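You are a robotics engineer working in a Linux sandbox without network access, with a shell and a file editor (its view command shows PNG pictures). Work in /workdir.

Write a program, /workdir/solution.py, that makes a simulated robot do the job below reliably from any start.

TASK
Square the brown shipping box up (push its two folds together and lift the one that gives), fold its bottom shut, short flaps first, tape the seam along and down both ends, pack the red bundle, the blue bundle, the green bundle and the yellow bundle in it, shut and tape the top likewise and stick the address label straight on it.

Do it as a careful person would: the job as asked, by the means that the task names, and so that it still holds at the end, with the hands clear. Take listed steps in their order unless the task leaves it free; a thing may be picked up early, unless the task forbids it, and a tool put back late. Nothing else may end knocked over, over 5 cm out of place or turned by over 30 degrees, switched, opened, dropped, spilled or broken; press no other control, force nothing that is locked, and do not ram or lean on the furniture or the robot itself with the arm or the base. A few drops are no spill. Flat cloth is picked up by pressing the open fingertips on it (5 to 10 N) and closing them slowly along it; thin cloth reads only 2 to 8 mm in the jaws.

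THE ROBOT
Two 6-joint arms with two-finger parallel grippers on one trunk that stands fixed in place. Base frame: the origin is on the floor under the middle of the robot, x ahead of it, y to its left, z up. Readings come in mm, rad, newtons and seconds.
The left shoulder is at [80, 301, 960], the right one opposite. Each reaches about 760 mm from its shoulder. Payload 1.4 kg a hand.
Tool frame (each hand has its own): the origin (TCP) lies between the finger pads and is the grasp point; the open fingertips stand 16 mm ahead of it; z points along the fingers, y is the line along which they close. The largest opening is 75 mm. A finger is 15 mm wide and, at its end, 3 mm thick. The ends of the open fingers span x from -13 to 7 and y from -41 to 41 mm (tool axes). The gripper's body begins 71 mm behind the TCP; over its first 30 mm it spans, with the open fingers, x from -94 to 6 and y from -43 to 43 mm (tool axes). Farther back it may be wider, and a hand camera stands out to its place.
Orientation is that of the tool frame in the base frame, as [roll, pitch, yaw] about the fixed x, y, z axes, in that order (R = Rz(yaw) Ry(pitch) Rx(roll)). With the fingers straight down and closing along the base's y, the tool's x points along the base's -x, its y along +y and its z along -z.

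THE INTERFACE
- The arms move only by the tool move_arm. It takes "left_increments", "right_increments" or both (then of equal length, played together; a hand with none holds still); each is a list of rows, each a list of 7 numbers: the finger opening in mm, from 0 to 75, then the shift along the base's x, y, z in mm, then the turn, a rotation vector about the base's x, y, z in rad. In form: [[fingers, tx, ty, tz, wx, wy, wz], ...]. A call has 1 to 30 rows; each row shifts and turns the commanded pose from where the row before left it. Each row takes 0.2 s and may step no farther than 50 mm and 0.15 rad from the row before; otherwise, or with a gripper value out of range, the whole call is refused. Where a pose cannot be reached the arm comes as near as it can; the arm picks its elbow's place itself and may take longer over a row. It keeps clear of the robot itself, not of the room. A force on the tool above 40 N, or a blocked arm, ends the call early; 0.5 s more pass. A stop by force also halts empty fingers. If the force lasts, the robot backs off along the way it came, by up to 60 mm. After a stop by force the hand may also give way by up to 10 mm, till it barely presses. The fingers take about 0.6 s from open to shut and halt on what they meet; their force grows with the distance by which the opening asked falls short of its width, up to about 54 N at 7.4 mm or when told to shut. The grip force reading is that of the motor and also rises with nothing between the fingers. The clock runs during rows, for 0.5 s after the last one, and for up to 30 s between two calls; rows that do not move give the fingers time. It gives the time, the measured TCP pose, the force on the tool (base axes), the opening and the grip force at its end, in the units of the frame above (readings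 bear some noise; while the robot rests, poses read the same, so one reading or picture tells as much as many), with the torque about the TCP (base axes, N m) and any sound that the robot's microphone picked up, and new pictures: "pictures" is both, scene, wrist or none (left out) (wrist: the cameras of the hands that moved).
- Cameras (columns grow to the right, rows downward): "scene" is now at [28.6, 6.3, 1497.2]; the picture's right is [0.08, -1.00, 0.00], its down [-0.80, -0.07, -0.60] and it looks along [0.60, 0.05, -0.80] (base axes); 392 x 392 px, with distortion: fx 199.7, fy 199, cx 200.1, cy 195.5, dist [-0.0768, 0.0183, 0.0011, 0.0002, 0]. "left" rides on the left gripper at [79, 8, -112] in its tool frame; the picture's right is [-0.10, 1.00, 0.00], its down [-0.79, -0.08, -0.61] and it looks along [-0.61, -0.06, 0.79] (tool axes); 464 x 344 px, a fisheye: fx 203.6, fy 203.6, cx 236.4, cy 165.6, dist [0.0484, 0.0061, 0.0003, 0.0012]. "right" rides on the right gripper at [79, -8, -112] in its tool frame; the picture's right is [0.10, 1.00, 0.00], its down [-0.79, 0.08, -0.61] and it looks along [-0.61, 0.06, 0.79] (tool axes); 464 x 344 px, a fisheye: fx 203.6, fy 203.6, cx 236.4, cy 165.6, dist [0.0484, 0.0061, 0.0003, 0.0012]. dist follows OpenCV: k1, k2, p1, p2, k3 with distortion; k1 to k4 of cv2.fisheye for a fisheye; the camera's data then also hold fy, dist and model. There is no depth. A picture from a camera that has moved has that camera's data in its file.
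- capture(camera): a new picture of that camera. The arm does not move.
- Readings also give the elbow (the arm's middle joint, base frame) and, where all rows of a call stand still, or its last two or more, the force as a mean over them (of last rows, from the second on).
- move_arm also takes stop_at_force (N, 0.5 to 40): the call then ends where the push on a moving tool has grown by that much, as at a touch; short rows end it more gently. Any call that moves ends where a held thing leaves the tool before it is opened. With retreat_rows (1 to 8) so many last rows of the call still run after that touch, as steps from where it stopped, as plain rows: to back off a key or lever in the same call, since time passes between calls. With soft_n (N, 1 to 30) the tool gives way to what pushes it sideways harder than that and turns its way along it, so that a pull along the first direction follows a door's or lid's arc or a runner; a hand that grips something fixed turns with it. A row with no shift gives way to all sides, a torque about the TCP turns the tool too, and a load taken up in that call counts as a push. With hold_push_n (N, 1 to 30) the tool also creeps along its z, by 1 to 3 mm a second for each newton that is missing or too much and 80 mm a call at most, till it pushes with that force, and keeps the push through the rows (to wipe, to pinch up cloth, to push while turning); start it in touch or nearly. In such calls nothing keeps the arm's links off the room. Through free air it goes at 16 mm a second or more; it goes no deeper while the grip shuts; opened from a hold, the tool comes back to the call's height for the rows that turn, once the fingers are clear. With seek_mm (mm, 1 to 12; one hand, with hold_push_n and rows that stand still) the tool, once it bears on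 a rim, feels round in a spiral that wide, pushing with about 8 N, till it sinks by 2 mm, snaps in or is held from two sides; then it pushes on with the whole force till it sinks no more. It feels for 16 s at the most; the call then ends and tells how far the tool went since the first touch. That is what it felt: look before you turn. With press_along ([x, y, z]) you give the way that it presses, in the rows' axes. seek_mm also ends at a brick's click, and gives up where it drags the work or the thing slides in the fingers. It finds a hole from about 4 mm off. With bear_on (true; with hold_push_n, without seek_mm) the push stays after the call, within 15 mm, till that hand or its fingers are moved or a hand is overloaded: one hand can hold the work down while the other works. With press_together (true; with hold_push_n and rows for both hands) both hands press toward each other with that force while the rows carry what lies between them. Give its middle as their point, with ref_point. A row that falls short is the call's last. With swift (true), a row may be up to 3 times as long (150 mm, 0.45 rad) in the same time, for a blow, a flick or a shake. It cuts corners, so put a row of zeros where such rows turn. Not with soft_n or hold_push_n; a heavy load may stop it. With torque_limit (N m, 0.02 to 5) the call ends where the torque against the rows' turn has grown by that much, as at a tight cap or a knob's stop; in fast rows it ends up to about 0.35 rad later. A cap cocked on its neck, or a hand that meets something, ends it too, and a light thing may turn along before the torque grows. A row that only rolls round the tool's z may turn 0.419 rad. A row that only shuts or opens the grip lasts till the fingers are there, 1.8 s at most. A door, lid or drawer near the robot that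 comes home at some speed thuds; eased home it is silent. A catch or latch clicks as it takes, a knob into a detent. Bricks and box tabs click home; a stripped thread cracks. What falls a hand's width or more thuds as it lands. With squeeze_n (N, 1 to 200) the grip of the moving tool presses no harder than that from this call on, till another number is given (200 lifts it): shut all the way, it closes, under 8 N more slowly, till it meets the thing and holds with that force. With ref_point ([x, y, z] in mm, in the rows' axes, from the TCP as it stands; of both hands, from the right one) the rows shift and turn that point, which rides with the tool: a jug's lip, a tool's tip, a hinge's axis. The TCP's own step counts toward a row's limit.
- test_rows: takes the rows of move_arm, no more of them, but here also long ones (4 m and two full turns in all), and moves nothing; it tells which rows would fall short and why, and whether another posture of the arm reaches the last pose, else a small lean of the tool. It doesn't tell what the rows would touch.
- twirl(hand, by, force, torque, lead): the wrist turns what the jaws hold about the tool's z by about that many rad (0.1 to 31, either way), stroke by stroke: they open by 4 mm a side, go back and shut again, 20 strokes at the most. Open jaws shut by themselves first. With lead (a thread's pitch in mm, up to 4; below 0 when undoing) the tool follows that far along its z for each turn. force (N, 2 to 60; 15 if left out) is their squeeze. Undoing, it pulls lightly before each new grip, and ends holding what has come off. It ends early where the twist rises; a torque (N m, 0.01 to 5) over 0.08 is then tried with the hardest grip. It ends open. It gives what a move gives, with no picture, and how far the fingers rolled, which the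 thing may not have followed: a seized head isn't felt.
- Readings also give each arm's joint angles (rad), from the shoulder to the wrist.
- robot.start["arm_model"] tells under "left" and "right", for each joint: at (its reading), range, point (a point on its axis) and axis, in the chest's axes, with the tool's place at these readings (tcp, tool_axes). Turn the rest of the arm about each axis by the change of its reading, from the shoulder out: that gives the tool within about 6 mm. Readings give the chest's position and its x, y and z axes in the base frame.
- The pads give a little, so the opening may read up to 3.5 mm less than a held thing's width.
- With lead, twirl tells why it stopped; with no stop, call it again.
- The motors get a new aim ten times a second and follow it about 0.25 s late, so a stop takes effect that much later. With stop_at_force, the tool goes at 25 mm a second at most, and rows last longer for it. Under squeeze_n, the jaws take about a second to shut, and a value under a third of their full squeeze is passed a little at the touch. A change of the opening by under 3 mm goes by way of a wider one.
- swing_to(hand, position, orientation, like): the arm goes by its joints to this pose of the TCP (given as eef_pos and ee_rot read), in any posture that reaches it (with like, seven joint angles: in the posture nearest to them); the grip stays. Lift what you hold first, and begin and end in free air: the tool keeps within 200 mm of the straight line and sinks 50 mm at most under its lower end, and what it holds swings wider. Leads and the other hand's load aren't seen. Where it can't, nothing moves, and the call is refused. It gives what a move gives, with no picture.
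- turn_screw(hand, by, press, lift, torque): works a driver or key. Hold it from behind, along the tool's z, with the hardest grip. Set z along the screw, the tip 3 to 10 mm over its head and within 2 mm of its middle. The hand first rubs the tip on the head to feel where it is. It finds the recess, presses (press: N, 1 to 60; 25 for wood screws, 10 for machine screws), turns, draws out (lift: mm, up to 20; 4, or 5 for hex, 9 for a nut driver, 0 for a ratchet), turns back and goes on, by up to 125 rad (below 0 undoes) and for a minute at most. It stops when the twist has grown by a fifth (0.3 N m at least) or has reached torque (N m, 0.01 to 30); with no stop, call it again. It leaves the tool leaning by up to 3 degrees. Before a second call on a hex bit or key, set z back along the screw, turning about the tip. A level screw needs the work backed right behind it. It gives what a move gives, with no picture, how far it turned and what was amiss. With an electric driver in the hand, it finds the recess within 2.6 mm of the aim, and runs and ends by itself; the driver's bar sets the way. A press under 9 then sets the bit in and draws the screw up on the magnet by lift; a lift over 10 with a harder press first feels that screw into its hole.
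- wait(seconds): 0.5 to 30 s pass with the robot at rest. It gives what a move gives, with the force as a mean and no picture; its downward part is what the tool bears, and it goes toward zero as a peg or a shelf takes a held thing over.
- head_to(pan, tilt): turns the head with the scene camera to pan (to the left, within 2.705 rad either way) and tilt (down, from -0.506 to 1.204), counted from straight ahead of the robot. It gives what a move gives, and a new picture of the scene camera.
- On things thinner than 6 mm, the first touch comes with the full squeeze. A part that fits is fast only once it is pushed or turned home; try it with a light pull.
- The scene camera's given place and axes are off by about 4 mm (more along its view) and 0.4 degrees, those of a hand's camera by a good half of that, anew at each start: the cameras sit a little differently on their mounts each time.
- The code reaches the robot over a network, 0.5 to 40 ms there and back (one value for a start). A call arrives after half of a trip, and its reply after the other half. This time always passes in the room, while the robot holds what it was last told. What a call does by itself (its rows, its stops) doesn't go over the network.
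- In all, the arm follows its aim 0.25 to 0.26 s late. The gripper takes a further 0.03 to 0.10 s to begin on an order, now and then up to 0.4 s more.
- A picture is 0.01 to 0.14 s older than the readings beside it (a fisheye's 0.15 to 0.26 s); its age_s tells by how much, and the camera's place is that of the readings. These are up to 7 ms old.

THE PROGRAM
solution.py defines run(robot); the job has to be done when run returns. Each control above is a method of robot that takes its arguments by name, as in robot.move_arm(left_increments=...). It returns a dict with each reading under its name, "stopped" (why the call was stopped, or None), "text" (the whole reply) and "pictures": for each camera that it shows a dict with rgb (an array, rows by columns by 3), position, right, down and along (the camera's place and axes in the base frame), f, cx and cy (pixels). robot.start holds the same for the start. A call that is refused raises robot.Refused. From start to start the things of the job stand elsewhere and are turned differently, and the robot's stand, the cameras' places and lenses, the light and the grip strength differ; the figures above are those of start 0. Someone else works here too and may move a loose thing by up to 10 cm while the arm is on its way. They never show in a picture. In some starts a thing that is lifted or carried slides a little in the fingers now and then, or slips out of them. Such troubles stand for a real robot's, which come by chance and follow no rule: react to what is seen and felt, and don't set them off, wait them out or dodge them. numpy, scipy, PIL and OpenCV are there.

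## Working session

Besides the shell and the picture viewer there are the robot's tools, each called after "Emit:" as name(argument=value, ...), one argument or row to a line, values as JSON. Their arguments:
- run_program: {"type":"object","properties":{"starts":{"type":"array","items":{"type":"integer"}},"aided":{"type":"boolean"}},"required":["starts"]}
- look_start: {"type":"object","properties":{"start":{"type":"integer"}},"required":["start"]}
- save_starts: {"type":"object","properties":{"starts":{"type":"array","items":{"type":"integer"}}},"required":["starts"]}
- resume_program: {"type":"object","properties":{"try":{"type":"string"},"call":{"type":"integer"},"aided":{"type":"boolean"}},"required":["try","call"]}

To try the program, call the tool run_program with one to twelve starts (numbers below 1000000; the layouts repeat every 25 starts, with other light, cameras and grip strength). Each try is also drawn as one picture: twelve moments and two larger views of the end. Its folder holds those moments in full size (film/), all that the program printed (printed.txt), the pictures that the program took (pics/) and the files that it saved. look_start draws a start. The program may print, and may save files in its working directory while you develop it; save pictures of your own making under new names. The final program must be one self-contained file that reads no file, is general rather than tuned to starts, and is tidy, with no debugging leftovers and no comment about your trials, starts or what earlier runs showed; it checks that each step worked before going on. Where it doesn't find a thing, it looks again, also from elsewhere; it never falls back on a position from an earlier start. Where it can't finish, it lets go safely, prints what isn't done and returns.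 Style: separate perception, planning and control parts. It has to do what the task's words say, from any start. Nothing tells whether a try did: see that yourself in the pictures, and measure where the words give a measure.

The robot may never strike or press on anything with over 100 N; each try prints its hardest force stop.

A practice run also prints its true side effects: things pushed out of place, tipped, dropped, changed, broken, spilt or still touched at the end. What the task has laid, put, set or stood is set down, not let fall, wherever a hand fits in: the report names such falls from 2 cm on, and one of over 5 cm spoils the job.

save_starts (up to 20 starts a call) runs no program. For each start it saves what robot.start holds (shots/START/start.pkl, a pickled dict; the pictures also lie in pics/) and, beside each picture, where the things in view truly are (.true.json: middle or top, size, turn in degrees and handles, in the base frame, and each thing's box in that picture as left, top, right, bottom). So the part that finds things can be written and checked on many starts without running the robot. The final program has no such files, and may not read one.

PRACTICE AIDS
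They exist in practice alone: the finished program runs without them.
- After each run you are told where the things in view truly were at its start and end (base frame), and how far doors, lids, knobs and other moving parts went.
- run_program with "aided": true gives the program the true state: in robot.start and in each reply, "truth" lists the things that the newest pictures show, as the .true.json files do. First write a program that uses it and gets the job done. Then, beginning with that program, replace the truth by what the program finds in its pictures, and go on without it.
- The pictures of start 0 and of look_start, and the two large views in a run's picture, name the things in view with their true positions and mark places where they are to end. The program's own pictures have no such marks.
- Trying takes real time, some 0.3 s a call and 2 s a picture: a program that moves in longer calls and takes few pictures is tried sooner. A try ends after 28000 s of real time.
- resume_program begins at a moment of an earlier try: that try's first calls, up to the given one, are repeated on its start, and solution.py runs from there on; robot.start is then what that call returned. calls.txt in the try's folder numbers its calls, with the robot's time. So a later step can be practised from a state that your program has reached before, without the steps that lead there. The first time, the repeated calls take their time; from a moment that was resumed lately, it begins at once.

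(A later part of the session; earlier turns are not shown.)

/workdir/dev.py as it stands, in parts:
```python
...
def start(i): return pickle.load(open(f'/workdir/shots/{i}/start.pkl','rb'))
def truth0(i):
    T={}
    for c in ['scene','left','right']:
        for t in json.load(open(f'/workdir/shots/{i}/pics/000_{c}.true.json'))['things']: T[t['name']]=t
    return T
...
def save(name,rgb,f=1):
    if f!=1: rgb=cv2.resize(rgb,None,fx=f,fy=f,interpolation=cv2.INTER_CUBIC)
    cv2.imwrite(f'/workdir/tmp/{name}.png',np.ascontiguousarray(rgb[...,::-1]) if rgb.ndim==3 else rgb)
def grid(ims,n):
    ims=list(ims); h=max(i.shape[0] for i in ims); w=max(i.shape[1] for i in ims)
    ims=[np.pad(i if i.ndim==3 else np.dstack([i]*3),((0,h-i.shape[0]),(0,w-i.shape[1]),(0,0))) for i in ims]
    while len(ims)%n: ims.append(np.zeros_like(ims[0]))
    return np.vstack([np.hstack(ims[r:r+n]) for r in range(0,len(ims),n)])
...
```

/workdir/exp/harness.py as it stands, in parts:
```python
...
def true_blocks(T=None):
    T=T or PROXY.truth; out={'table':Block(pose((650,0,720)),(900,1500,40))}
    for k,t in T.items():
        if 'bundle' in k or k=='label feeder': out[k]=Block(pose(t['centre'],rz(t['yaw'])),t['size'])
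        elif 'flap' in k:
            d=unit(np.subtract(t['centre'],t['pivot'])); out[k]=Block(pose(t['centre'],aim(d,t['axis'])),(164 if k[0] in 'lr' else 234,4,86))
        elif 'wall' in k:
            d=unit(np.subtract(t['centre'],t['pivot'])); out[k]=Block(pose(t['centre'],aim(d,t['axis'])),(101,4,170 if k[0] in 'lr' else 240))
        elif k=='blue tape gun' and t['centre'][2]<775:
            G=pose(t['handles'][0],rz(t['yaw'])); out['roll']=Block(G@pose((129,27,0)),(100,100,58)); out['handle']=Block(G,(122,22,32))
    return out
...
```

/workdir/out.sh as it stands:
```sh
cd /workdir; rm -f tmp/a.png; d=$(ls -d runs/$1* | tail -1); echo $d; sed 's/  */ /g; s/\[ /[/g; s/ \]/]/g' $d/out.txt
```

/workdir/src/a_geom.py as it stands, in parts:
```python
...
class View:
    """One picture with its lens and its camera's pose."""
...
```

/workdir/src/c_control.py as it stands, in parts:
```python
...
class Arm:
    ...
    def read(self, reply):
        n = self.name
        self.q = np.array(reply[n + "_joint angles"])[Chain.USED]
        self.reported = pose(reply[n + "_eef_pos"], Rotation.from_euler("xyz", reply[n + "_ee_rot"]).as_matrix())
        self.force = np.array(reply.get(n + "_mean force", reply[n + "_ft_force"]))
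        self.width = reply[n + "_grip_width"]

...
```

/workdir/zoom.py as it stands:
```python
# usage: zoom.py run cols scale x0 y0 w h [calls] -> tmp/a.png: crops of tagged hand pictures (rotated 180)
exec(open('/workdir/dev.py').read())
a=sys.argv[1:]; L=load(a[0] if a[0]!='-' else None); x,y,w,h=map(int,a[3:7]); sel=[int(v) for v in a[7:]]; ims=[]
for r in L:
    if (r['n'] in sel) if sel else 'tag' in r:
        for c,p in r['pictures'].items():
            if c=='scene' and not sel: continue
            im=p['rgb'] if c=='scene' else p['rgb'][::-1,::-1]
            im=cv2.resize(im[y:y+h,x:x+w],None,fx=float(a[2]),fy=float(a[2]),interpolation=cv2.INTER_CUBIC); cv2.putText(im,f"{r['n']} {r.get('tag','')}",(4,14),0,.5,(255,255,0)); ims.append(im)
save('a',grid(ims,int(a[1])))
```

```bash
cd /workdir; sh out.sh | cut -c1-260; python3 zoom.py - 4 1 100 130 270 150
```

```text
runs/036_start6
[323] | l [447.7 21.2 944.1] e[-4.8 1.4 0.9] r[0.6 1.1 0.4] F[0.1 0.7 13.6] w20.4 | r [374.3 1. 944.4] e[3.6 -0.7 1.4] r[1.1 -0.2 -0.5] F[1.2 -0.9 2.1] w0.2
[324] t=493.9 pressed: kbf=90 kw=90 box[407.0, -43.0, 876.0] yaw-24.0 tilt90 fbf=90 ftf=1 lbf=90 ltf=1 lw=90
 address label centre=[427.0, 8.0, 936.0] size=[76.0, 114.0, 0.0] yaw=-89.0 tilt=4 foot_top_z=[929.0, 944.0]
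[325] | l [447.8 21. 943.4] e[-4.6 1.2 0.1] r[0.5 1.1 0.4] F[-0.4 0.8 12.8] w20.3 | r [374.7 1.4 946.6] e[3.9 -0.3 3.6] r[1.6 -0.6 -0.6] F[0.6 -0.5 1.2] w8.6
[326] t=495.4 open: kbf=90 kw=90 box[407.0, -43.0, 876.0] yaw-24.0 tilt90 fbf=90 ftf=1 lbf=90 ltf=1 lw=90
 address label centre=[427.0, 8.0, 935.0] size=[76.0, 114.0, 0.0] yaw=-89.0 tilt=0 foot_top_z=[929.0, 942.0]
[327] | l [447.8 21. 943.4] e[-4.6 1.2 0.1] r[0.5 1.1 0.4] F[-0.5 1. 12.9] w20.3 | r [362.6 -1.6 948.6] e[3.1 1. 5.5] r[1.5 -0.8 -0.2] F[2.5 1.6 -2.1] w8.6
[328] t=497.0 back: kbf=90 kw=90 box[407.0, -43.0, 876.0] yaw-24.0 tilt90 fbf=90 ftf=1 lbf=90 ltf=1 lw=90
 address label centre=[427.0, 8.0, 934.0] size=[76.0, 114.0, 0.0] yaw=-89.0 tilt=0 foot_top_z=[929.0, 939.0]
[329] | l [447.6 20.8 943.4] e[-4.8 1. 0.1] r[0.4 1.1 0.4] F[-0.6 1. 12.8] w20.3 | r [351.2 -6.1 945.4] e[2.9 0.8 2.4] r[0.7 -0.8 -0.1] F[2.8 1.9 -1.3] w8.5
[330] t=498.6 back: kbf=90 kw=90 box[407.0, -43.0, 876.0] yaw-24.0 tilt90 fbf=90 ftf=1 lbf=90 ltf=1 lw=90
 address label centre=[426.0, 8.0, 931.0] size=[76.0, 114.0, 0.0] yaw=-89.0 tilt=0 foot_top_z=[929.0, 934.0]
[331] | l [447.6 20.8 943.4] e[-4.8 1. 0.1] r[0.4 1.1 0.4] F[-0.8 0.6 12.7] w20.3 | r [340.1 -10. 945.2] e[3. 1.2 2.1] r[0.8 -0.5 -0.2] F[2.4 1.9 -2.] w8.5
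[332] t=500.2 back: kbf=90 kw=90 box[407.0, -43.0, 876.0] yaw-24.0 tilt90 fbf=90 ftf=1 lbf=90 ltf=1 lw=90
 address label centre=[426.0, 8.0, 931.0] size=[76.0, 114.0, 0.0] yaw=-89.0 tilt=0 foot_top_z=[929.0, 933.0]
[333] | l [447.3 20.9 942.8] e[-5.1 1.1 -0.4] r[0.4 1.2 0.4] F[-0.4 0.7 12.1] w20.3 | r [329. -13.9 944.9] e[3. 1.6 1.8] r[1. -0.5 -0.2] F[2.4 1.5 -1.] w8.5
[334] t=501.8 back: kbf=90 kw=90 box[407.0, -43.0, 876.0] yaw-24.0 tilt90 fbf=90 ftf=1 lbf=90 ltf=1 lw=90
 address label centre=[426.0, 7.0, 931.0] size=[76.0, 114.0, 0.0] yaw=-89.0 tilt=0 foot_top_z=[929.0, 933.0]
[335] | l [447.3 20.9 942.8] e[-5.1 1.1 -0.4] r[0.4 1.2 0.4] F[-0.5 1. 13.4] w20.3 | r [298. -25.2 986.3] e[0. 1.1 3.2] r[0.6 -0.5 0.1] F[1.1 -0. -2.6] w8.6
[336] t=504.0 up: kbf=90 kw=90 box[407.0, -43.0, 876.0] yaw-24.0 tilt90 fbf=90 ftf=1 lbf=90 ltf=1 lw=90
 address label centre=[426.0, 7.0, 930.0] size=[76.0, 114.0, 0.0] yaw=-89.0 tilt=0 foot_top_z=[929.0, 932.0]
[338] | l [454.8 16.3 968.] e[2.3 -3.5 -3.3] r[-0.6 -0.4 0.4] F[-0.2 0.1 -1.8] w20.3 | r [297.4 -24.8 986.4] e[-0.5 1.5 3.2] r[0.7 -0.4 0.2] F[1.3 -0.5 -1.8] w8.6
[339] t=506.5 free: kbf=90 kw=90 box[407.0, -44.0, 876.0] yaw-24.0 tilt90 fbf=90 ftf=1 lbf=90 ltf=1 lw=90
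 address label centre=[427.0, 7.0, 929.0] size=[76.0, 114.0, 0.0] yaw=-89.0 tilt=0 foot_top_z=[929.0, 929.0]
[345] | l [427.3 16.8 969.6] e[4.8 -2.4 -1.6] r[-0.5 -0.6 0.4] F[0.7 -0.1 -1.5] w20.3 | r [296.7 -175.8 983.2] e[-1.2 0.5 0.] r[-0. -0.5 -0.1] F[0.6 0.7 1.6] w8.6
[346] t=514.3 pressed 0: kbf=90 kw=90 box[408.0, -44.0, 876.0] yaw-24.0 tilt90 fbf=90 ftf=1 lbf=90 ltf=1 lw=90
 address label centre=[427.0, 7.0, 929.0] size=[76.0, 114.0, 0.0] yaw=-89.0 tilt=0 foot_top_z=[929.0, 929.0]
[351] | l [389.5 16.5 964.4] e[2. -2.2 -6.9] r[-0.4 -0.1 0.3] F[1.2 0.5 -2.] w20.3 | r [296.7 -176.3 981.7] e[-1.3 0. -1.4] r[-0.1 -0.3 -0.2] F[1.2 1.3 1.3] w8.6
[352] t=520.5 pressed -35: kbf=90 kw=90 box[408.0, -45.0, 876.0] yaw-24.0 tilt90 fbf=90 ftf=1 lbf=90 ltf=1 lw=90
 address label centre=[427.0, 6.0, 929.0] size=[76.0, 114.0, 0.0] yaw=-89.0 tilt=0 foot_top_z=[929.0, 930.0]
[353] t=520.5 end: kbf=90 kw=90 box[408.0, -45.0, 876.0] yaw-24.0 tilt90 fbf=90 ftf=1 lbf=90 ltf=1 lw=90
END call 353 real 42 cpu 1
```

View /workdir/tmp/a.png

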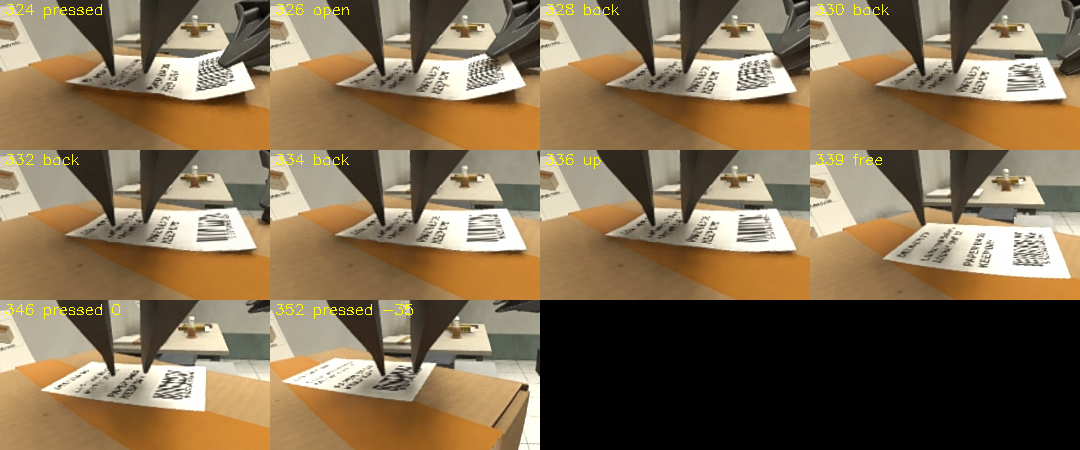

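```bash
cd /workdir
cat exp/calib_dev.py exp/calib_fit.py | cut -c1-220
```

```text
exec(open('/workdir/dev.py').read())
from scipy.ndimage import map_coordinates
def flatbox(T):
    f=T['brown shipping box back wall']; a=np.array(f['axis']); 
    c=np.array(T['brown shipping box inside']['top']); yaw=T['brown shipping box inside']['yaw']+90
    if 'brown shipping box left wall' in T:
        d=np.array(T['brown shipping box left wall']['centre'])-f['pivot']; yaw=deg(math.atan2(-d[0],d[1]))
    return pose(vec(*f['pivot'][:2],740)+rz(yaw)@vec(0,205,0),rz(yaw))
def segs(B,card,p):
    a=136
    S=[((a,-205,14),(a,30,14)),((-a,-205,13),(a,-205,13)),((a-4,205,5),(-a+4,205,5)),((-a,200,1),(-a,-30,1)),
       ((55,35,14),(130,35,14)),((-55,35,14),(-130,35,14)),((51,-200,14),(51,30,14)),((-51,-200,14),(-51,30,14)),((47,40,14),(47,200,7.5)),((-47,40,14),(-47,200,7.5))]
    S=[apply(B,np.array(s)) for s in S]
    Cd=pose(vec(*card['centre'][:2],740)+vec(p[0],p[1],0),rz(card['yaw']+90+p[2]))
    lean=rad(30+p[3]);Ln=302+p[4]
    c=apply(Cd,np.array([(-96,210,2),(-96,-210,2),(-96+Ln*math.sin(lean),-210,Ln*math.cos(lean)),(-96+Ln*math.sin(lean),210,Ln*math.cos(lean))]))
    S+=[c[[i,(i+1)%4]] for i in range(4)]
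    return np.array(S)
def pts(S,n=16):
    t=np.linspace(.05,.95,n)[None,:,None]; P=(S[:,:1]*(1-t)+S[:,1:]*t).reshape(-1,3)
    D=np.repeat(S[:,1]-S[:,0],n,0); return P,D/np.linalg.norm(D,axis=1,keepdims=True)
def profile(v,lab,ok,P,D,cam,R):
    uv=v.project(P,cam); t=v.project(P+D,cam)-uv; n=np.c_[-t[:,1],t[:,0]]; n/=np.linalg.norm(n,axis=1,keepdims=True)
    s=np.arange(-R-1,R+1.01,.25); g=(uv[:,None]+n[:,None]*s[None,:,None]).astype(np.float32)
    c=cv2.remap(lab,g[...,0],g[...,1],cv2.INTER_LINEAR); o=cv2.remap(ok,g[...,0],g[...,1],cv2.INTER_NEAREST).min(1)>0
    d=c[:,:-8]-c[:,8:]; e=d[...,2].copy(); e[160:]=d[160:,:,0]; e[64:160]=((c[:,8:,0]+c[:,:-8,0]-2*c[:,4:-4,0])*6)[64:160]; k=e.argmax(1)
    return uv+n*s[4:-4][k][:,None],n,o&(e.max(1)>4)&(k>0)&(k<e.shape[1]-1)
def prep(v): return cv2.GaussianBlur(cv2.cvtColor(v.rgb.astype(np.float32)/255,cv2.COLOR_RGB2Lab)*np.float32([1,1.5,1.5]),(0,0),.8)
def err(T,x): return T@pose(x[:3],rot(x[3:6]/57.3))@inv(T)
out={}
for st in (0,2,6):
  L=pickle.load(open(f'runs/003_start{st}/log.pkl','rb')); TR={t['name']:t for r in L for t in r.get('truth',[])}
  B=flatbox(TR); items=[]
  v=View(L[2]['pictures']['scene']); b=cv2.GaussianBlur(prep(v),(0,0),1); gx=cv2.Sobel(b,-1,1,0); gy=cv2.Sobel(b,-1,0,1); best=(-1,None)
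  P0,D0=pts(segs(B,dict(centre=[0,0],yaw=-90),np.zeros(5))[10:])
  for yaw in range(-16,17,2):
    Pr,Dr=P0@rz(yaw).T,D0@rz(yaw).T
    G=np.stack(np.meshgrid(np.arange(680,950,5.),np.arange(-250,300,5.),[0]),-1).reshape(-1,1,3)
    uv=v.project(Pr+G); t=v.project(Pr+Dr+G)-uv; t/=np.linalg.norm(t,axis=-1,keepdims=True); i=np.clip(uv.round().astype(int),0,391)
    sc=np.minimum(np.abs(gx[i[...,1],i[...,0],0]*-t[...,1]+gy[i[...,1],i[...,0],0]*t[...,0]),50).sum(1)
    if sc.max()>best[0]: best=(sc.max(),dict(centre=G[sc.argmax(),0],yaw=yaw-90))
  card=best[1]; print(card)
  for h in ('left','right'):
    R=[r for r in L if h in r['pictures'] and 'scene' not in r['pictures']]
    mx=np.percentile([r['pictures'][h]['rgb'].max(2) for r in R],50,axis=0)
    ok=cv2.erode((mx>0.55*np.median(mx[40:120,150:320])).astype(np.uint8),np.ones((7,7)),borderValue=0); ok[255:,120:350]=0
    P,D=pts(segs(B,card,np.zeros(5)))
    for r in R:
        v=View(r['pictures'][h]); lab=prep(v); T=pose(r[h+'_eef_pos'],Rotation.from_euler('xyz',r[h+'_ee_rot']).as_matrix())
        b=cv2.GaussianBlur(lab,(0,0),2.2); gx=cv2.Sobel(b,-1,1,0); gy=cv2.Sobel(b,-1,0,1); best=(-1,None)
        ok2=cv2.erode(ok,np.ones((5,5)))
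        for w in np.stack(np.meshgrid(np.arange(-5,5.1,1.),np.arange(-7,7.1,1),np.arange(-6,6.1,2)),-1).reshape(-1,3):
            cam=err(T,np.r_[0,0,0,w])@v.pose; uv=v.project(np.r_[P,P+D],cam); t=uv[len(P):]-uv[:len(P)]; uv=uv[:len(P)]; t/=np.linalg.norm(t,axis=1,keepdims=True)
            i=np.clip(uv.round().astype(int),0,[463,343]); G=np.linalg.norm(gx[i[:,1],i[:,0]]*-t[:,1:]+gy[i[:,1],i[:,0]]*t[:,:1],axis=1)
            sc=(np.minimum(G,35)*ok2[i[:,1],i[:,0]]).sum()/(ok2[i[:,1],i[:,0]].sum()+15)
            if sc>best[0]: best=(sc,np.r_[0,0,0,w])
        items.append(dict(h=h,v=v,lab=lab,ok=ok,T=T,x=best[1],r=r))
  p=np.zeros(5)
  for Rg in (8,6,5,4,3,3,2.5,2.5):
    P,D=pts(segs(B,card,p))
    for it in items: it['m']=profile(it['v'],it['lab'],it['ok'],P,D,err(it['T'],it['x'])@it['v'].pose,Rg)
    def res1(it,x,P):
        m,n,o=it['m']; return np.r_[(((it['v'].project(P,err(it['T'],x)@it['v'].pose)-m)*n).sum(1)*o),x[:3]/40,x[3:]/20]
    for _ in range(4):
        P=pts(segs(B,card,p))[0]; Pd=[pts(segs(B,card,p+.01*e))[0] for e in np.eye(5)]; H=np.eye(5)*.01; g=np.zeros(5)
        for it in items:
            r0=res1(it,it['x'],P); w=1/np.sqrt(1+(r0/.6)**2)
            A=np.array([(res1(it,it['x']+.01*e,P)-r0)*100 for e in np.eye(6)]).T*w[:,None]; Bm=np.array([(res1(it,it['x'],Q)-r0)*100 for Q in Pd]).T*w[:,None]
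            Ai=np.linalg.pinv(A); Pr=np.eye(len(r0))-A@Ai; H+=Bm.T@Pr@Bm; g+=Bm.T@Pr@(r0*w); it['l']=(Ai,Bm,r0*w); it['sd']=np.sqrt(np.diag(Ai@Ai.T))*.5; it['rms']=np.median(np.abs(r0[:-6][it['m'][2]]))
        dp=-np.linalg.solve(H,g); p+=dp
        for it in items: it['x']=it['x']-it['l'][0]@(it['l'][2]+it['l'][1]@dp)
  print(st,'card',p)
  out[st]=[dict(h=it['h'],x=it['x'],sd=it['sd'],rms=it['rms'],n=it['m'][2].sum(),T=it['T'],cam=it['v'].pose,q=np.array(it['r'][it['h']+'_joint angles'])[Chain.USED],qc=it['r']['cmd'][it['h']][1]) for it in items]
  if st==0:
    ims=[]
    for it in items[20:32]:
        im=it['v'].rgb.copy()
        for u in it['v'].project(P,err(it['T'],it['x'])@it['v'].pose): cv2.circle(im,tuple(u.round().astype(int)),1,(0,255,0),-1)
        ims.append(im)
    save('a',grid(ims,3))
pickle.dump(out,open('tmp/calib.pkl','wb'))
for o in out[0][26:]: print(o['h'],o['x'],round(o['rms'],2),o['n'],o['q'])
exec(open('/workdir/dev.py').read())
out=pickle.load(open('tmp/calib.pkl','rb')); C=chains(0)
for st in out:
  for h in C:
    O=[o for o in out[st] if o['h']==h and o['n']>60 and o['rms']<.4]
    def feats(o,names):
        T,J=C[h].jacobian(o['q']); R=T[:3,:3]; M=np.vstack([R.T@J[:3]/57.3,R.T@J[3:]]); _,p,a=C[h].forward(o['q'])
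        hand=apply(T,(-40,0,-110)); m=[(hand,.9),(p[4],.4),(p[3],.6),(p[2],1.3)]
        tau=np.array([sum(np.cross(c-p[j],-EZ*9.81*w)@a[j]/1000 for c,w in m[:[4,4,3,2,1,1][j]]) for j in range(6)])
        F=dict(base=np.vstack([R.T,np.zeros((3,3))]),tilt=np.array([np.r_[R.T@np.cross(e,T[:3,3]-p[1])/57.3,R.T@e] for e in (EX,EY)]).T,off=M[:,:5],tool=np.eye(6),toolrot=np.eye(6)[:,3:],grav=(M*tau)[:,1:],back=(M*np.tan
        return np.hstack([F[n] for n in names])
    print(st,h,len(O),'mean',np.median([o['x'] for o in O],0),'sd',np.std([o['x'] for o in O],0),'meas sd',np.median([o['sd'] for o in O],0))
    for names in (['off','tool','base'],['off','tool','base','grav'],['off','tool','base','back'],['off','tool','base','lag']):
        A=np.array([feats(o,names) for o in O]); y=np.array([o['x'] for o in O]); w=1/np.array([o['sd'] for o in O])
        s=least_squares(lambda p:np.r_[((A@p-y)*w).ravel(),p/5],np.zeros(A.shape[2]),loss='soft_l1')
        print('   ',names,s.x,'res',1.48*np.median(np.abs(A@s.x-y),0))
```

```bash
cd /workdir; for e in 7 11 13 14 15 16; do echo "# e$e"; cat exp/e$e.py; done
```

```text
# e7
def main(P):
    g=devrig(P,6); L,R=g.left,g.right
    X=440; W=75
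    RL=rx(-40)@DOWN; RR=rx(13)@DOWN
    def right(al,inward=0):
        r=170
        return placed((X,-60-r*math.cos(rad(al))+inward-4*math.sin(rad(al)),735+r*math.sin(rad(al))-np.interp(al,[14,40],[0,8])),RR,(0,-W/2,16))
    L.grip=0; R.grip=W; R.push_point=vec(0,-W/2,8)
    g.swing({L:placed((X,195,800),RL,TIP),R:shifted(right(2,-10),(0,0,70))})
    g.move({L:placed((X,192,750),RL,TIP),R:shifted(right(2,-10),(0,0,8))},15,rest=1); g.settle(L,R)
    g.move({L:placed((X,190,739),RL,TIP),R:right(2,-10)},10); where()
    g.move({L:placed((X,182,739),RL,TIP),R:right(2)},5); where()
    for F in (16,22,28,33):
        L.push=vec(0,-F,-2); R.push=vec(0,F,0); g.jaws({L:0,R:W},rows=7); where(F)
        g.move({R:right(14)},6); where(); snap(str(F),'left','right')
        if P.truth['back wall']['now']<172 or P.truth['left wall']['now']>8: break
        g.move({R:right(2)},10)
    else: return
    a0=14; L.push=vec(0,-2,-1); R.push=vec(0,2,0); g.jaws({L:0,R:W},rows=4)
    for a1 in (40,65,90,105,120):
        if a1==90: RL=rx(-52)@DOWN
        g.move({L:placed((X,182,739),RL,TIP),R:[right(a) for a in np.linspace(a0,a1,8)[1:]]},15,rest=2); a0=a1; where(); snap(str(a1),'scene','right')
    g.note(P.wait(seconds=5)); where()
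    for a1 in (100,80,60,40,20):
        R.push=vec(0,0,0); g.move({R:[shifted(right(a),(0,0,10)) for a in np.linspace(a0,a1,8)[1:]]},20,rest=2); a0=a1; where(); snap(str(a1),'scene')
# e11
def main(P):
    g=devrig(P,6); L,R=g.left,g.right
    X=455; W=75
    RR=ry(-30)@rx(13)@DOWN
    def right(al,up=0):
        r=170
        return placed((X,-64-r*math.cos(rad(al)),727+up+r*math.sin(rad(al))),RR,(0,-W/2,16))
    R.push=vec(0,1,-3); L.push=vec(0,0,0)
    g.move({R:right(100)},10)
    g.move({L:[shifted(L.goal,(-10,40,50)),shifted(L.goal,(-190,150,130))]},20); snap('out')
    a0=100
    for top in (135,155):
        R.push=vec(0,1,-1)
        g.move({R:[right(a) for a in np.linspace(a0,top,8)[1:]]},12,rest=2); where(); snap(str(top))
        R.push=vec(0,0,0)
        g.move({R:[right(a,u) for a,u in zip(np.linspace(top,85,12)[1:],[6,12,12,12,12,12,12,14,18,26,40])]},10,rest=2); snap('released')
        a0=P.truth['left wall']['now']
        if a0>85: break
        g.move({R:[right(a0-8,40),right(a0-8,10),right(a0)]},12)
# e13
def main(P):
    g=devrig(P,6); L,R=g.left,g.right; A=(L,R); psi=rad(40)
    def hand(a,B,out=0):
        z=vec(math.sin(psi),-a.side*math.cos(psi),0)
        return B@placed((0,a.side*(124+out),0),ry(24)@aim(z,-EX),(6,0,16))
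    B0=pose((475,89,829),rz(-5))
    def box(ph):
        s=ph/90; h=89*math.cos(rad(ph))+137*math.sin(rad(ph))+(8 if 0<ph<90 else 0)
        return pose((475-45*s,89-89*s,740+h),rz(-5+5*s)@ry(ph))
    for a in A: a.grip=60; a.push_point=vec(6,0,16); a.push=vec(0,0,0)
    g.move({R:shifted(R.goal,(-60,-150,30))})
    g.swing({a:shifted(hand(a,B0,40),(0,0,40)) for a in A}); g.move({a:hand(a,B0,15) for a in A}); g.settle(L,R); near()
    g.move({a:hand(a,B0,0) for a in A},6)
    for a in A: a.push=vec(0,-6*a.side,0)
    g.jaws({L:60,R:60}); where(); snap('squeeze','scene','left'); near()
    for p0,p1 in((0,45),(45,90)):
        g.move({a:[hand(a,box(p)) for p in np.linspace(p0,p1,7)[1:]] for a in A},15,rest=2); where(); snap(str(p1))
    for a in A: a.push=vec(0,0,0)
    g.jaws({L:60,R:60}); B=box(90)
    g.move({a:[hand(a,B,30),shifted(hand(a,B,50),(-30,0,30))] for a in A},15); snap('free'); near()
# e14
def main(P):
    g=devrig(P,6); L,R=g.left,g.right; A=(L,R)
    B=pose((436,0,923),rz(1))
    def hand(a,ang,r=72):
        s=a.side; d=vec(0,-s*math.sin(rad(ang)),math.cos(rad(ang))); n=vec(0,s*math.cos(rad(ang)),math.sin(rad(ang)))
        return B@placed(vec(0,122*s,0)+r*d+2*n,rz(-90*s)@ry(-np.interp(ang,[0,90,135],[60,42,35]))@DOWN,(np.interp(ang,[30,50],[-13,6]),0,16))
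    for a in A: a.grip=0
    g.move({a:hand(a,-15) for a in A}); g.settle(L,R); a0=-15
    for top in (10,25,40,55,70,85,100,115,130,100,80,60,40,20):
        g.move({a:[hand(a,x) for x in np.linspace(a0,top,4)[1:]] for a in A},12,rest=2); a0=top; snap(str(top))
        print('      ',*[f'e{a.pose[:3,3]-a.goal[:3,3]} F{a.force}' for a in A])
# e15
def main(P):
    g=devrig(P,6); L,R=g.left,g.right; A=(L,R)
    B=pose((442,3,923),rz(0))
    def hand(a,ang,r=66):
        s=a.side; d=vec(0,-s*math.sin(rad(ang)),math.cos(rad(ang))); n=vec(0,s*math.cos(rad(ang)),math.sin(rad(ang)))
        return B@placed(vec(0,122*s,0)+r*d+2*n,rz(-90*s)@ry(-np.interp(ang,[0,90,135],[60,42,25]))@DOWN,(np.interp(ang,[30,50],[-13,6]),0,16))
    a0=20
    for top,wait in ((110,0),(50,0),(110,20),(50,0),(50,10),(130,0),(50,0),(145,0),(50,0),(145,20),(50,0),(145,0),(50,0),(145,0),(50,0),(50,20)):
        g.move({a:[hand(a,x) for x in np.linspace(a0,top,7)[1:]] for a in A},15,rest=2); a0=top
        if wait: g.note(P.wait(seconds=wait))
        snap(f'{top} w{wait}')
        if top>60: print('      ',*[f'e{a.pose[:3,3]-a.goal[:3,3]} F{a.force}' for a in A])
# e16
def main(P):
    g=devrig(P,6); L,R=g.left,g.right; A=(L,R)
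    def B(y): return pose((442+10*y/90,3,927),rz(y))
    grasp=pose((87,102,60),rz(-90)@ry(-60)@DOWN)
    g.move({a:shifted(a.goal,(0,a.side*70,10)) for a in A}); L.grip=40
    g.swing({L:B(0)@grasp@pose((0,0,-60)),R:pose((350,-330,950),rz(40)@ry(-30)@DOWN)}); g.settle(L)
    g.move({L:B(0)@grasp},15); g.jaws({L:0},rows=4); where(); snap('pinch','scene','left')
    g.move({L:[B(y)@grasp for y in range(10,91,10)]},20,rest=2); where(); snap('turned')
    g.jaws({L:40}); g.move({L:L.goal@pose((0,0,-60))}); snap('free')
    T=P.truth; c=(vec(*T['left wall']['centre'])+T['right wall']['centre'])/2; d=vec(*T['left wall']['centre'])-T['right wall']['centre']
    C=pose((c[0],c[1],927),rz(wrap(deg(math.atan2(d[1],d[0])),180))); print(C)
    def hand(a,ang,r=68):
        s=a.side; d=vec(0,-s*math.sin(rad(ang)),math.cos(rad(ang))); n=vec(0,s*math.cos(rad(ang)),math.sin(rad(ang)))
        return C@placed(vec(0,87*s,0)+r*d+2*n,rz(-90*s)@ry(-np.interp(ang,[0,90],[60,50]))@DOWN,(np.interp(ang,[30,50],[-13,6]),0,16))
    for a in A: a.grip=0
    g.move({L:shifted(L.goal,(0,120,0))})
    g.swing({a:shifted(hand(a,-15),(0,a.side*30,0)) for a in A}); g.move({a:hand(a,-15) for a in A}); g.settle(L,R); a0=-15
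    for top in (10,25,40,55,70,90,70,50,30):
        g.move({a:[hand(a,x) for x in np.linspace(a0,top,4)[1:]] for a in A},12,rest=2); a0=top; snap(str(top))
        print('      ',*[f'e{a.pose[:3,3]-a.goal[:3,3]} F{a.force}' for a in A])
```

```bash
cd /workdir; for e in 19 20 22 23 24 26; do echo "# e$e"; cat exp/e$e.py; done
```

```text
# e19
ROL=vec(235,-30,0)
def gun(c,s,a,h,th):
    u=-s*math.cos(rad(th))-EZ*math.sin(rad(th)); v=-s*math.sin(rad(th))+EZ*math.cos(rad(th))
    return placed(c+s*a+EZ*h,np.column_stack([u,v,np.cross(u,v)]),ROL)
def gunpose(P):
    t=P.truth['blue tape gun']; print('   gun',{k:t[k] for k in('centre','yaw','tilt','handles','foot_top_z')})
def main(P):
    g=devrig(P,6); L,R=g.left,g.right; A=(L,R); snap()
    c,yaw=boxpose(); C=pose((c[0],c[1],927),rz(yaw))
    def hand(a,ang,F=0,r=66):
        s=a.side; d=vec(0,-s*math.sin(rad(ang)),math.cos(rad(ang))); n=vec(0,s*math.cos(rad(ang)),math.sin(rad(ang)))
        return C@placed(vec(0,87*s,0)+r*d+2*n,rz(-75*s)@ry(-np.interp(ang,[0,90],[60,50]))@DOWN,(np.interp(ang,[30,50],[-13,6]),0,16)), -F*C[:3,:3]@n
    a0=30
    for top in (50,70,90):
        g.move({a:[hand(a,x,x/13) for x in np.linspace(a0,top,4)[1:]] for a in A},12,rest=2); a0=top; snap(str(top))
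        print('      ',*[f'e{a.pose[:3,3]-a.goal[:3,3]} F{a.force}' for a in A])
    for k in range(3):
        g.note(P.wait(seconds=3)); snap('w'); print('      ',*[f'e{a.pose[:3,3]-a.goal[:3,3]} F{a.force}' for a in A])
    g.move({a:[hand(a,x,max(0,x-60)/13) for x in range(80,20,-10)] for a in A},15); snap('released')
    g.move({a:shifted(a.goal,(-30,a.side*120,0)) for a in A})
    gunpose(P); t=P.truth['blue tape gun']; G=pose(t['handles'][0],rz(t['yaw']))
    hold=pose((30,0,-4),aim((.26,0,-.97),-EX)); R.grip=55
    g.swing({R:G@hold@pose((0,0,-70))}); g.settle(R); g.move({R:G@hold},15,rest=2); g.settle(R); g.jaws({R:0},rows=5); where(); near()
    R.load=(apply(inv(hold),(110,10,0)),4.0)
    G1=pose((350,-370,769),rz(58))
    g.move({R:[shifted(G,(0,0,15))@hold,shifted(G1,(0,0,15))@hold]},20,rest=2); snap('lifted'); gunpose(P); where()
    g.move({R:G1@hold},8); R.load=None; g.jaws({R:0}); g.jaws({R:55}); g.move({R:R.goal@pose((0,0,-90))}); snap('turned'); gunpose(P)
    t=P.truth['blue tape gun']; G=pose(t['handles'][0],rz(t['yaw']))
    hold=pose((40,0,-6),aim((.17,0,-.98),EX))
    g.swing({R:G@hold@pose((0,0,-80))}); g.settle(R); g.move({R:G@hold},15,rest=2); g.settle(R); g.jaws({R:0},rows=5); where(); near(); snap('rev','right','scene'); gunpose(P)
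    R.load=(apply(inv(hold),(110,10,0)),4.0)
    g.move({R:shifted(R.goal,(0,0,120))},15,rest=2); where(); snap('up','right','scene'); gunpose(P)
# e20
def main(P):
    g=devrig(P,6); L,R=g.left,g.right; A=(L,R)
    B0=pose((471.5,2.5,927),rz(-5)); B1=pose((440,30,927),rz(-25))
    grasp=pose((0,87,0),rx(53))@pose((-106,0,60),ry(-70)@DOWN); L.grip=30
    g.swing({L:shifted(B0@grasp@pose((0,0,-60)),(0,80,0))}); g.move({L:B0@grasp@pose((0,0,-60))}); g.settle(L); g.move({L:B0@grasp},15); g.jaws({L:0},rows=4); where()
    g.move({L:[blend(B0,B1,k/4)@grasp for k in (1,2,3,4)]},15,rest=2); g.jaws({L:30}); g.move({L:L.goal@pose((0,0,-60))}); g.move({L:shifted(L.goal,(0,100,30))}); snap('turned')
    c,yaw=boxpose(); C=pose((c[0],c[1],929),rz(yaw)); c=C[:3,3]; s=-C[:3,0]; print(c,yaw)
    hold=pose((40,0,-6),aim((.17,0,-.98),EX)); R.push_point=apply(inv(hold),ROL)
    def at(a,h,th,F=(0,0)): return gun(c,s,a,h,th)@hold, s*F[0]+EZ*F[1]
    def info(tag,*cams):
        print('   roller',apply(inv(C)@R.pose,R.push_point),'goal',apply(inv(C)@R.goal,R.push_point),'F',R.force,g.reply['right_wrist_torque'],'w',R.width,'L',L.force); snap(tag,'scene',*cams)
        print('  ',[(k,P.seen[k]) for k in P.seen if 'tape' in k and 'gun' not in k])
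    L.grip=75; L.push_point=vec(6,0,16)
    TL=C@placed((-70,0,0),rz(-25)@ry(-42)@DOWN,(6,0,16))
    g.move({L:[shifted(L.goal,(0,0,30)),shifted(TL,(0,0,70))]}); g.settle(L)
    g.move({L:[(shifted(TL,(0,0,45)),vec(0,0,0)),(shifted(TL,(0,0,25)),vec(0,0,-6)),(TL,vec(0,0,-11))]},8,rest=3); where(); snap('held','scene','left')
    g.swing({R:shifted(at(-100,40,75)[0],(0,-130,0))}); g.move({R:[at(-160,20,85),at(-160,-55,85)]}); g.settle(R); info('ready'); gunpose(P); near()
    g.move({R:[at(-136,-55,85),at(-136,-55,85,(3,0))]},6,rest=3); info('touch')
    g.move({R:at(-136,0,85,(3,0))},6,rest=2); info('up')
    g.move({R:[at(-132,9,78,(2,-2)),at(-124,12,70,(0,-3)),at(-100,12,60,(0,-3))]},6,rest=2); info('over')
    g.move({R:at(-65,12,60,(0,-3))},6,rest=2); info('along','left'); gunpose(P)
# e22
def main(P):
    g=devrig(P,6); L,R=g.left,g.right; A=(L,R)
    C=pose((441,31,929),rz(-25)); c=C[:3,3]; s=-C[:3,0]
    hold=pose((40,0,-6),aim((.17,0,-.98),EX)); R.trim*=0
    def at(a,h,th,F=(0,0)): return gun(c,s,a,h,th)@hold, s*F[0]+EZ*F[1]
    def info(tag,*cams):
        print('   roller',apply(inv(C)@R.pose,R.push_point),'goal',apply(inv(C)@R.goal,R.push_point),'F',R.force,g.reply['right_wrist_torque'],'w',R.width,'L',L.force); snap(tag,*cams)
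    g.move({R:[at(-136,-55,85),at(-136,-55,85,(4,0))]},6,rest=3); info('touch')
    g.move({R:at(-136,0,85,(4,0))},6,rest=2); info('up')
    g.move({R:[at(-136,12,85,(1,0)),at(-136,50,65,(0,0))]},6,rest=2); info('above','scene','left')
    g.move({R:[at(-100,50,55)]},6,rest=2); info('in','scene','left')
    g.move({R:[at(-100,12,55),at(-100,12,55,(0,-4)),at(-65,12,55,(0,-4))]},6,rest=2); info('along','scene','left')
    g.move({R:[at(-65,12,55),at(-65,80,55)]},6,rest=2); info('lift','scene','left')
    g.move({R:shifted(R.goal,(-60,-120,0))},10,rest=2); info('aside','scene','left')
# e23
def main(P):
    g=devrig(P,6); L,R=g.left,g.right; A=(L,R)
    C=pose((441,31,929),rz(-25)); c=C[:3,3]; s=-C[:3,0]
    hold=pose((40,0,-6),aim((.17,0,-.98),EX))
    def at(a,h,th,F=(0,0)): return gun(c,s,a,h,th)@hold, s*F[0]+EZ*F[1]
    def info(tag,*cams):
        print('   roller',apply(inv(C)@R.pose,R.push_point),'goal',apply(inv(C)@R.goal,R.push_point),'F',R.force,g.reply['right_wrist_torque'],'w',R.width,'L',L.force,'th',round(deg(math.asin(-(R.pose@inv(hold))[2,0])))); snap(tag,*cams)
    g.move({L:(L.goal,vec(0,0,0))},rest=4); g.move({L:shifted(L.goal,(0,0,30))},rest=3); info('let go'); L.grip=75
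    TL=C@placed((0,72,0),rz(-75)@ry(-55)@DOWN,(6,0,16))
    g.move({L:[shifted(TL,(0,0,30)),TL,(TL,vec(0,0,-11))]},15,rest=4); where()
    for a in (-10,50,110): g.move({R:at(a,12,np.interp(a,[-65,110],[55,42]),(0,-5))},8,rest=1); info(str(a))
    def arc(p): p=rad(p); return at(124+12*math.sin(p),12*math.cos(p),40,(-5*math.sin(p),-5*math.cos(p)))
    g.move({R:[arc(p) for p in (0,30,60,90)]},6,rest=2); info('edge')
    g.move({R:at(136,-30,40,(-5,0))},6,rest=2); info('30')
    g.move({R:at(136,-65,40,(-5,0))},6,rest=2); info('65')
    for th in (50,58,66,74):
        g.move({R:at(124+max(12,-14*math.cos(rad(th))+25*math.sin(rad(th))),-65,th,(-5,0))},6,rest=2); info('th%d'%th)
    g.move({R:[at(145,-65,74),at(175,-70,74)]},6,rest=2); info('off')
    g.move({R:shifted(R.goal,(-20,-130,40))},15,rest=2); info('away'); gunpose(P); print((R.pose@inv(hold))[:3,3],apply(R.pose@inv(hold),(94,17,0)))
# e24
def main(P):
    g=devrig(P,6); L,R=g.left,g.right; A=(L,R)
    C=pose((441,31,929),rz(-25)); c=C[:3,3]; s=-C[:3,0]
    hold=pose((40,0,-6),aim((.17,0,-.98),EX))
    def at(a,h,th,F=(0,0)): return gun(c,s,a,h,th)@hold, s*F[0]+EZ*F[1]
    def info(tag,*cams):
        print('   roller',apply(inv(C)@R.pose,R.push_point),'goal',apply(inv(C)@R.goal,R.push_point),'F',R.force,g.reply['right_wrist_torque'],'w',R.width,'L',L.force,'th',round(deg(math.asin(-(R.pose@inv(hold))[2,0])))); snap(tag,*cams)
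    g.move({R:[at(120,14,40,(0,-2)),at(135,14,40),at(155,10,40),at(150,-14,40)]},8,rest=2); info('edge')
    g.move({R:[at(136,-14,40),at(136,-14,40,(-5,0))]},6,rest=3); info('in')
    g.move({R:at(136,-40,40,(-5,0))},6,rest=2); info('40')
    g.move({R:at(136,-65,40,(-5,0))},6,rest=2); info('65')
    for th in (50,58,66,74):
        g.move({R:at(124+max(12,-14*math.cos(rad(th))+25*math.sin(rad(th))),-65,th,(-5,0))},6,rest=2); info('th%d'%th)
    g.move({R:[at(145,-65,74),at(175,-70,74)]},6,rest=2); info('off')
    g.move({R:shifted(R.goal,(-20,-130,40))},15,rest=2); info('away'); gunpose(P); print((R.pose@inv(hold))[:3,3],apply(R.pose@inv(hold),(94,17,0)))
    g.move({L:(L.goal,vec(0,0,0))},rest=4); g.move({L:shifted(L.goal,(0,40,40))})
    g.swing({R:pose((360,-340,900),rz(58))@hold,L:pose((200,200,930),rz(-45)@ry(-55)@DOWN)}); snap('end','scene','left')
# e26
def main(P):
    g=devrig(P,6); L,R=g.left,g.right; A=(L,R)
    C=pose((441,31,929),rz(-25)); c=C[:3,3]; s=-C[:3,0]
    hold=pose((40,0,-6),aim((.17,0,-.98),EX))
    def at(a,h,th,F=(0,0)): return gun(c,s,a,h,th)@hold, s*F[0]+EZ*F[1]
    def go(tag,*stops,step=6):
        g.move({R:list(stops)},step,rest=1); print(f'[{P.n}]',tag,apply(inv(C)@R.pose,R.push_point),g.reply['right_wrist_torque']); return 'snap' in (g.reply.get('heard') or '')
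    go('down',at(131,-52,40,(-4.5,0))); go('ease',at(131,-52,40,(-1.5,0)))
    for th in range(45,91,5):
        roll=106*math.sin(rad(th))+57*math.cos(rad(th))-55-6
        if go(f'th {th}',at(119+max(12,-14*math.cos(rad(th))+25*math.sin(rad(th))),-min(roll,58),th,(-1.5,0))): break
    else:
        for a in range(160,300,15):
            if go(f'a {a}',at(a,-50,90)): break
    snap('cut'); g.move({R:[at(200,-50,60),shifted(at(200,-30,60)[0],(0,-130,0))]}); snap('away')
```

```bash
cd /workdir; cat > tmp/m.py <<'E'
exec(open('/workdir/dev.py').read())
ims=[]
for i in range(15):
    v=View(start(i)['pictures']['scene']); im=v.rgb[70:300,20:380].copy(); cv2.putText(im,str(i),(4,14),0,.5,(255,0,0)); ims.append(im)
save('a',grid(ims,4))
T=truth0(0)
for k in ('red bundle','blue tape gun','address label','label feeder'): print(T.get(k))
print([k for k in T if 'box' not in k]); print([k for k in start(0)])
E
python3 tmp/m.py
```

```text
{'name': 'red bundle', 'centre': [516.0, 282.0, 757.0], 'size': [135.0, 45.0, 34.0], 'yaw': -23.0, 'tilt': 0, 'foot_top_z': [740.0, 774.0], 'box': [339, 173, 378, 211]}
{'name': 'blue tape gun', 'centre': [536.0, -290.0, 769.0], 'size': [307.0, 125.0, 58.0], 'yaw': -5.0, 'tilt': 0, 'foot_top_z': [740.0, 798.0], 'handles': [[442.0, -299.0, 769.0]], 'box': [89, 135, 132, 217]}
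{'name': 'address label', 'centre': [569.0, -488.0, 815.0], 'size': [76.0, 114.0, 0.0], 'yaw': -80.0, 'tilt': 0, 'foot_top_z': [814.0, 816.0], 'box': [36, 191, 76, 224]}
None
['red bundle', 'blue bundle', 'green bundle', 'yellow bundle', 'address label', 'blue tape gun']
['stopped', 'text', 'time', 'left_eef_pos', 'left_ee_rot', 'left_ft_force', 'left_wrist_torque', 'left_grip_width', 'left_finger_force', 'left_joint angles', 'left_elbow', 'right_eef_pos', 'right_ee_rot', 'right_ft_force', 'right_wrist_torque', 'right_grip_width', 'right_finger_force', 'right_joint angles', 'right_elbow', 'chest position', 'chest axes', 'head pan, tilt', 'pictures', 'arm_model']
```

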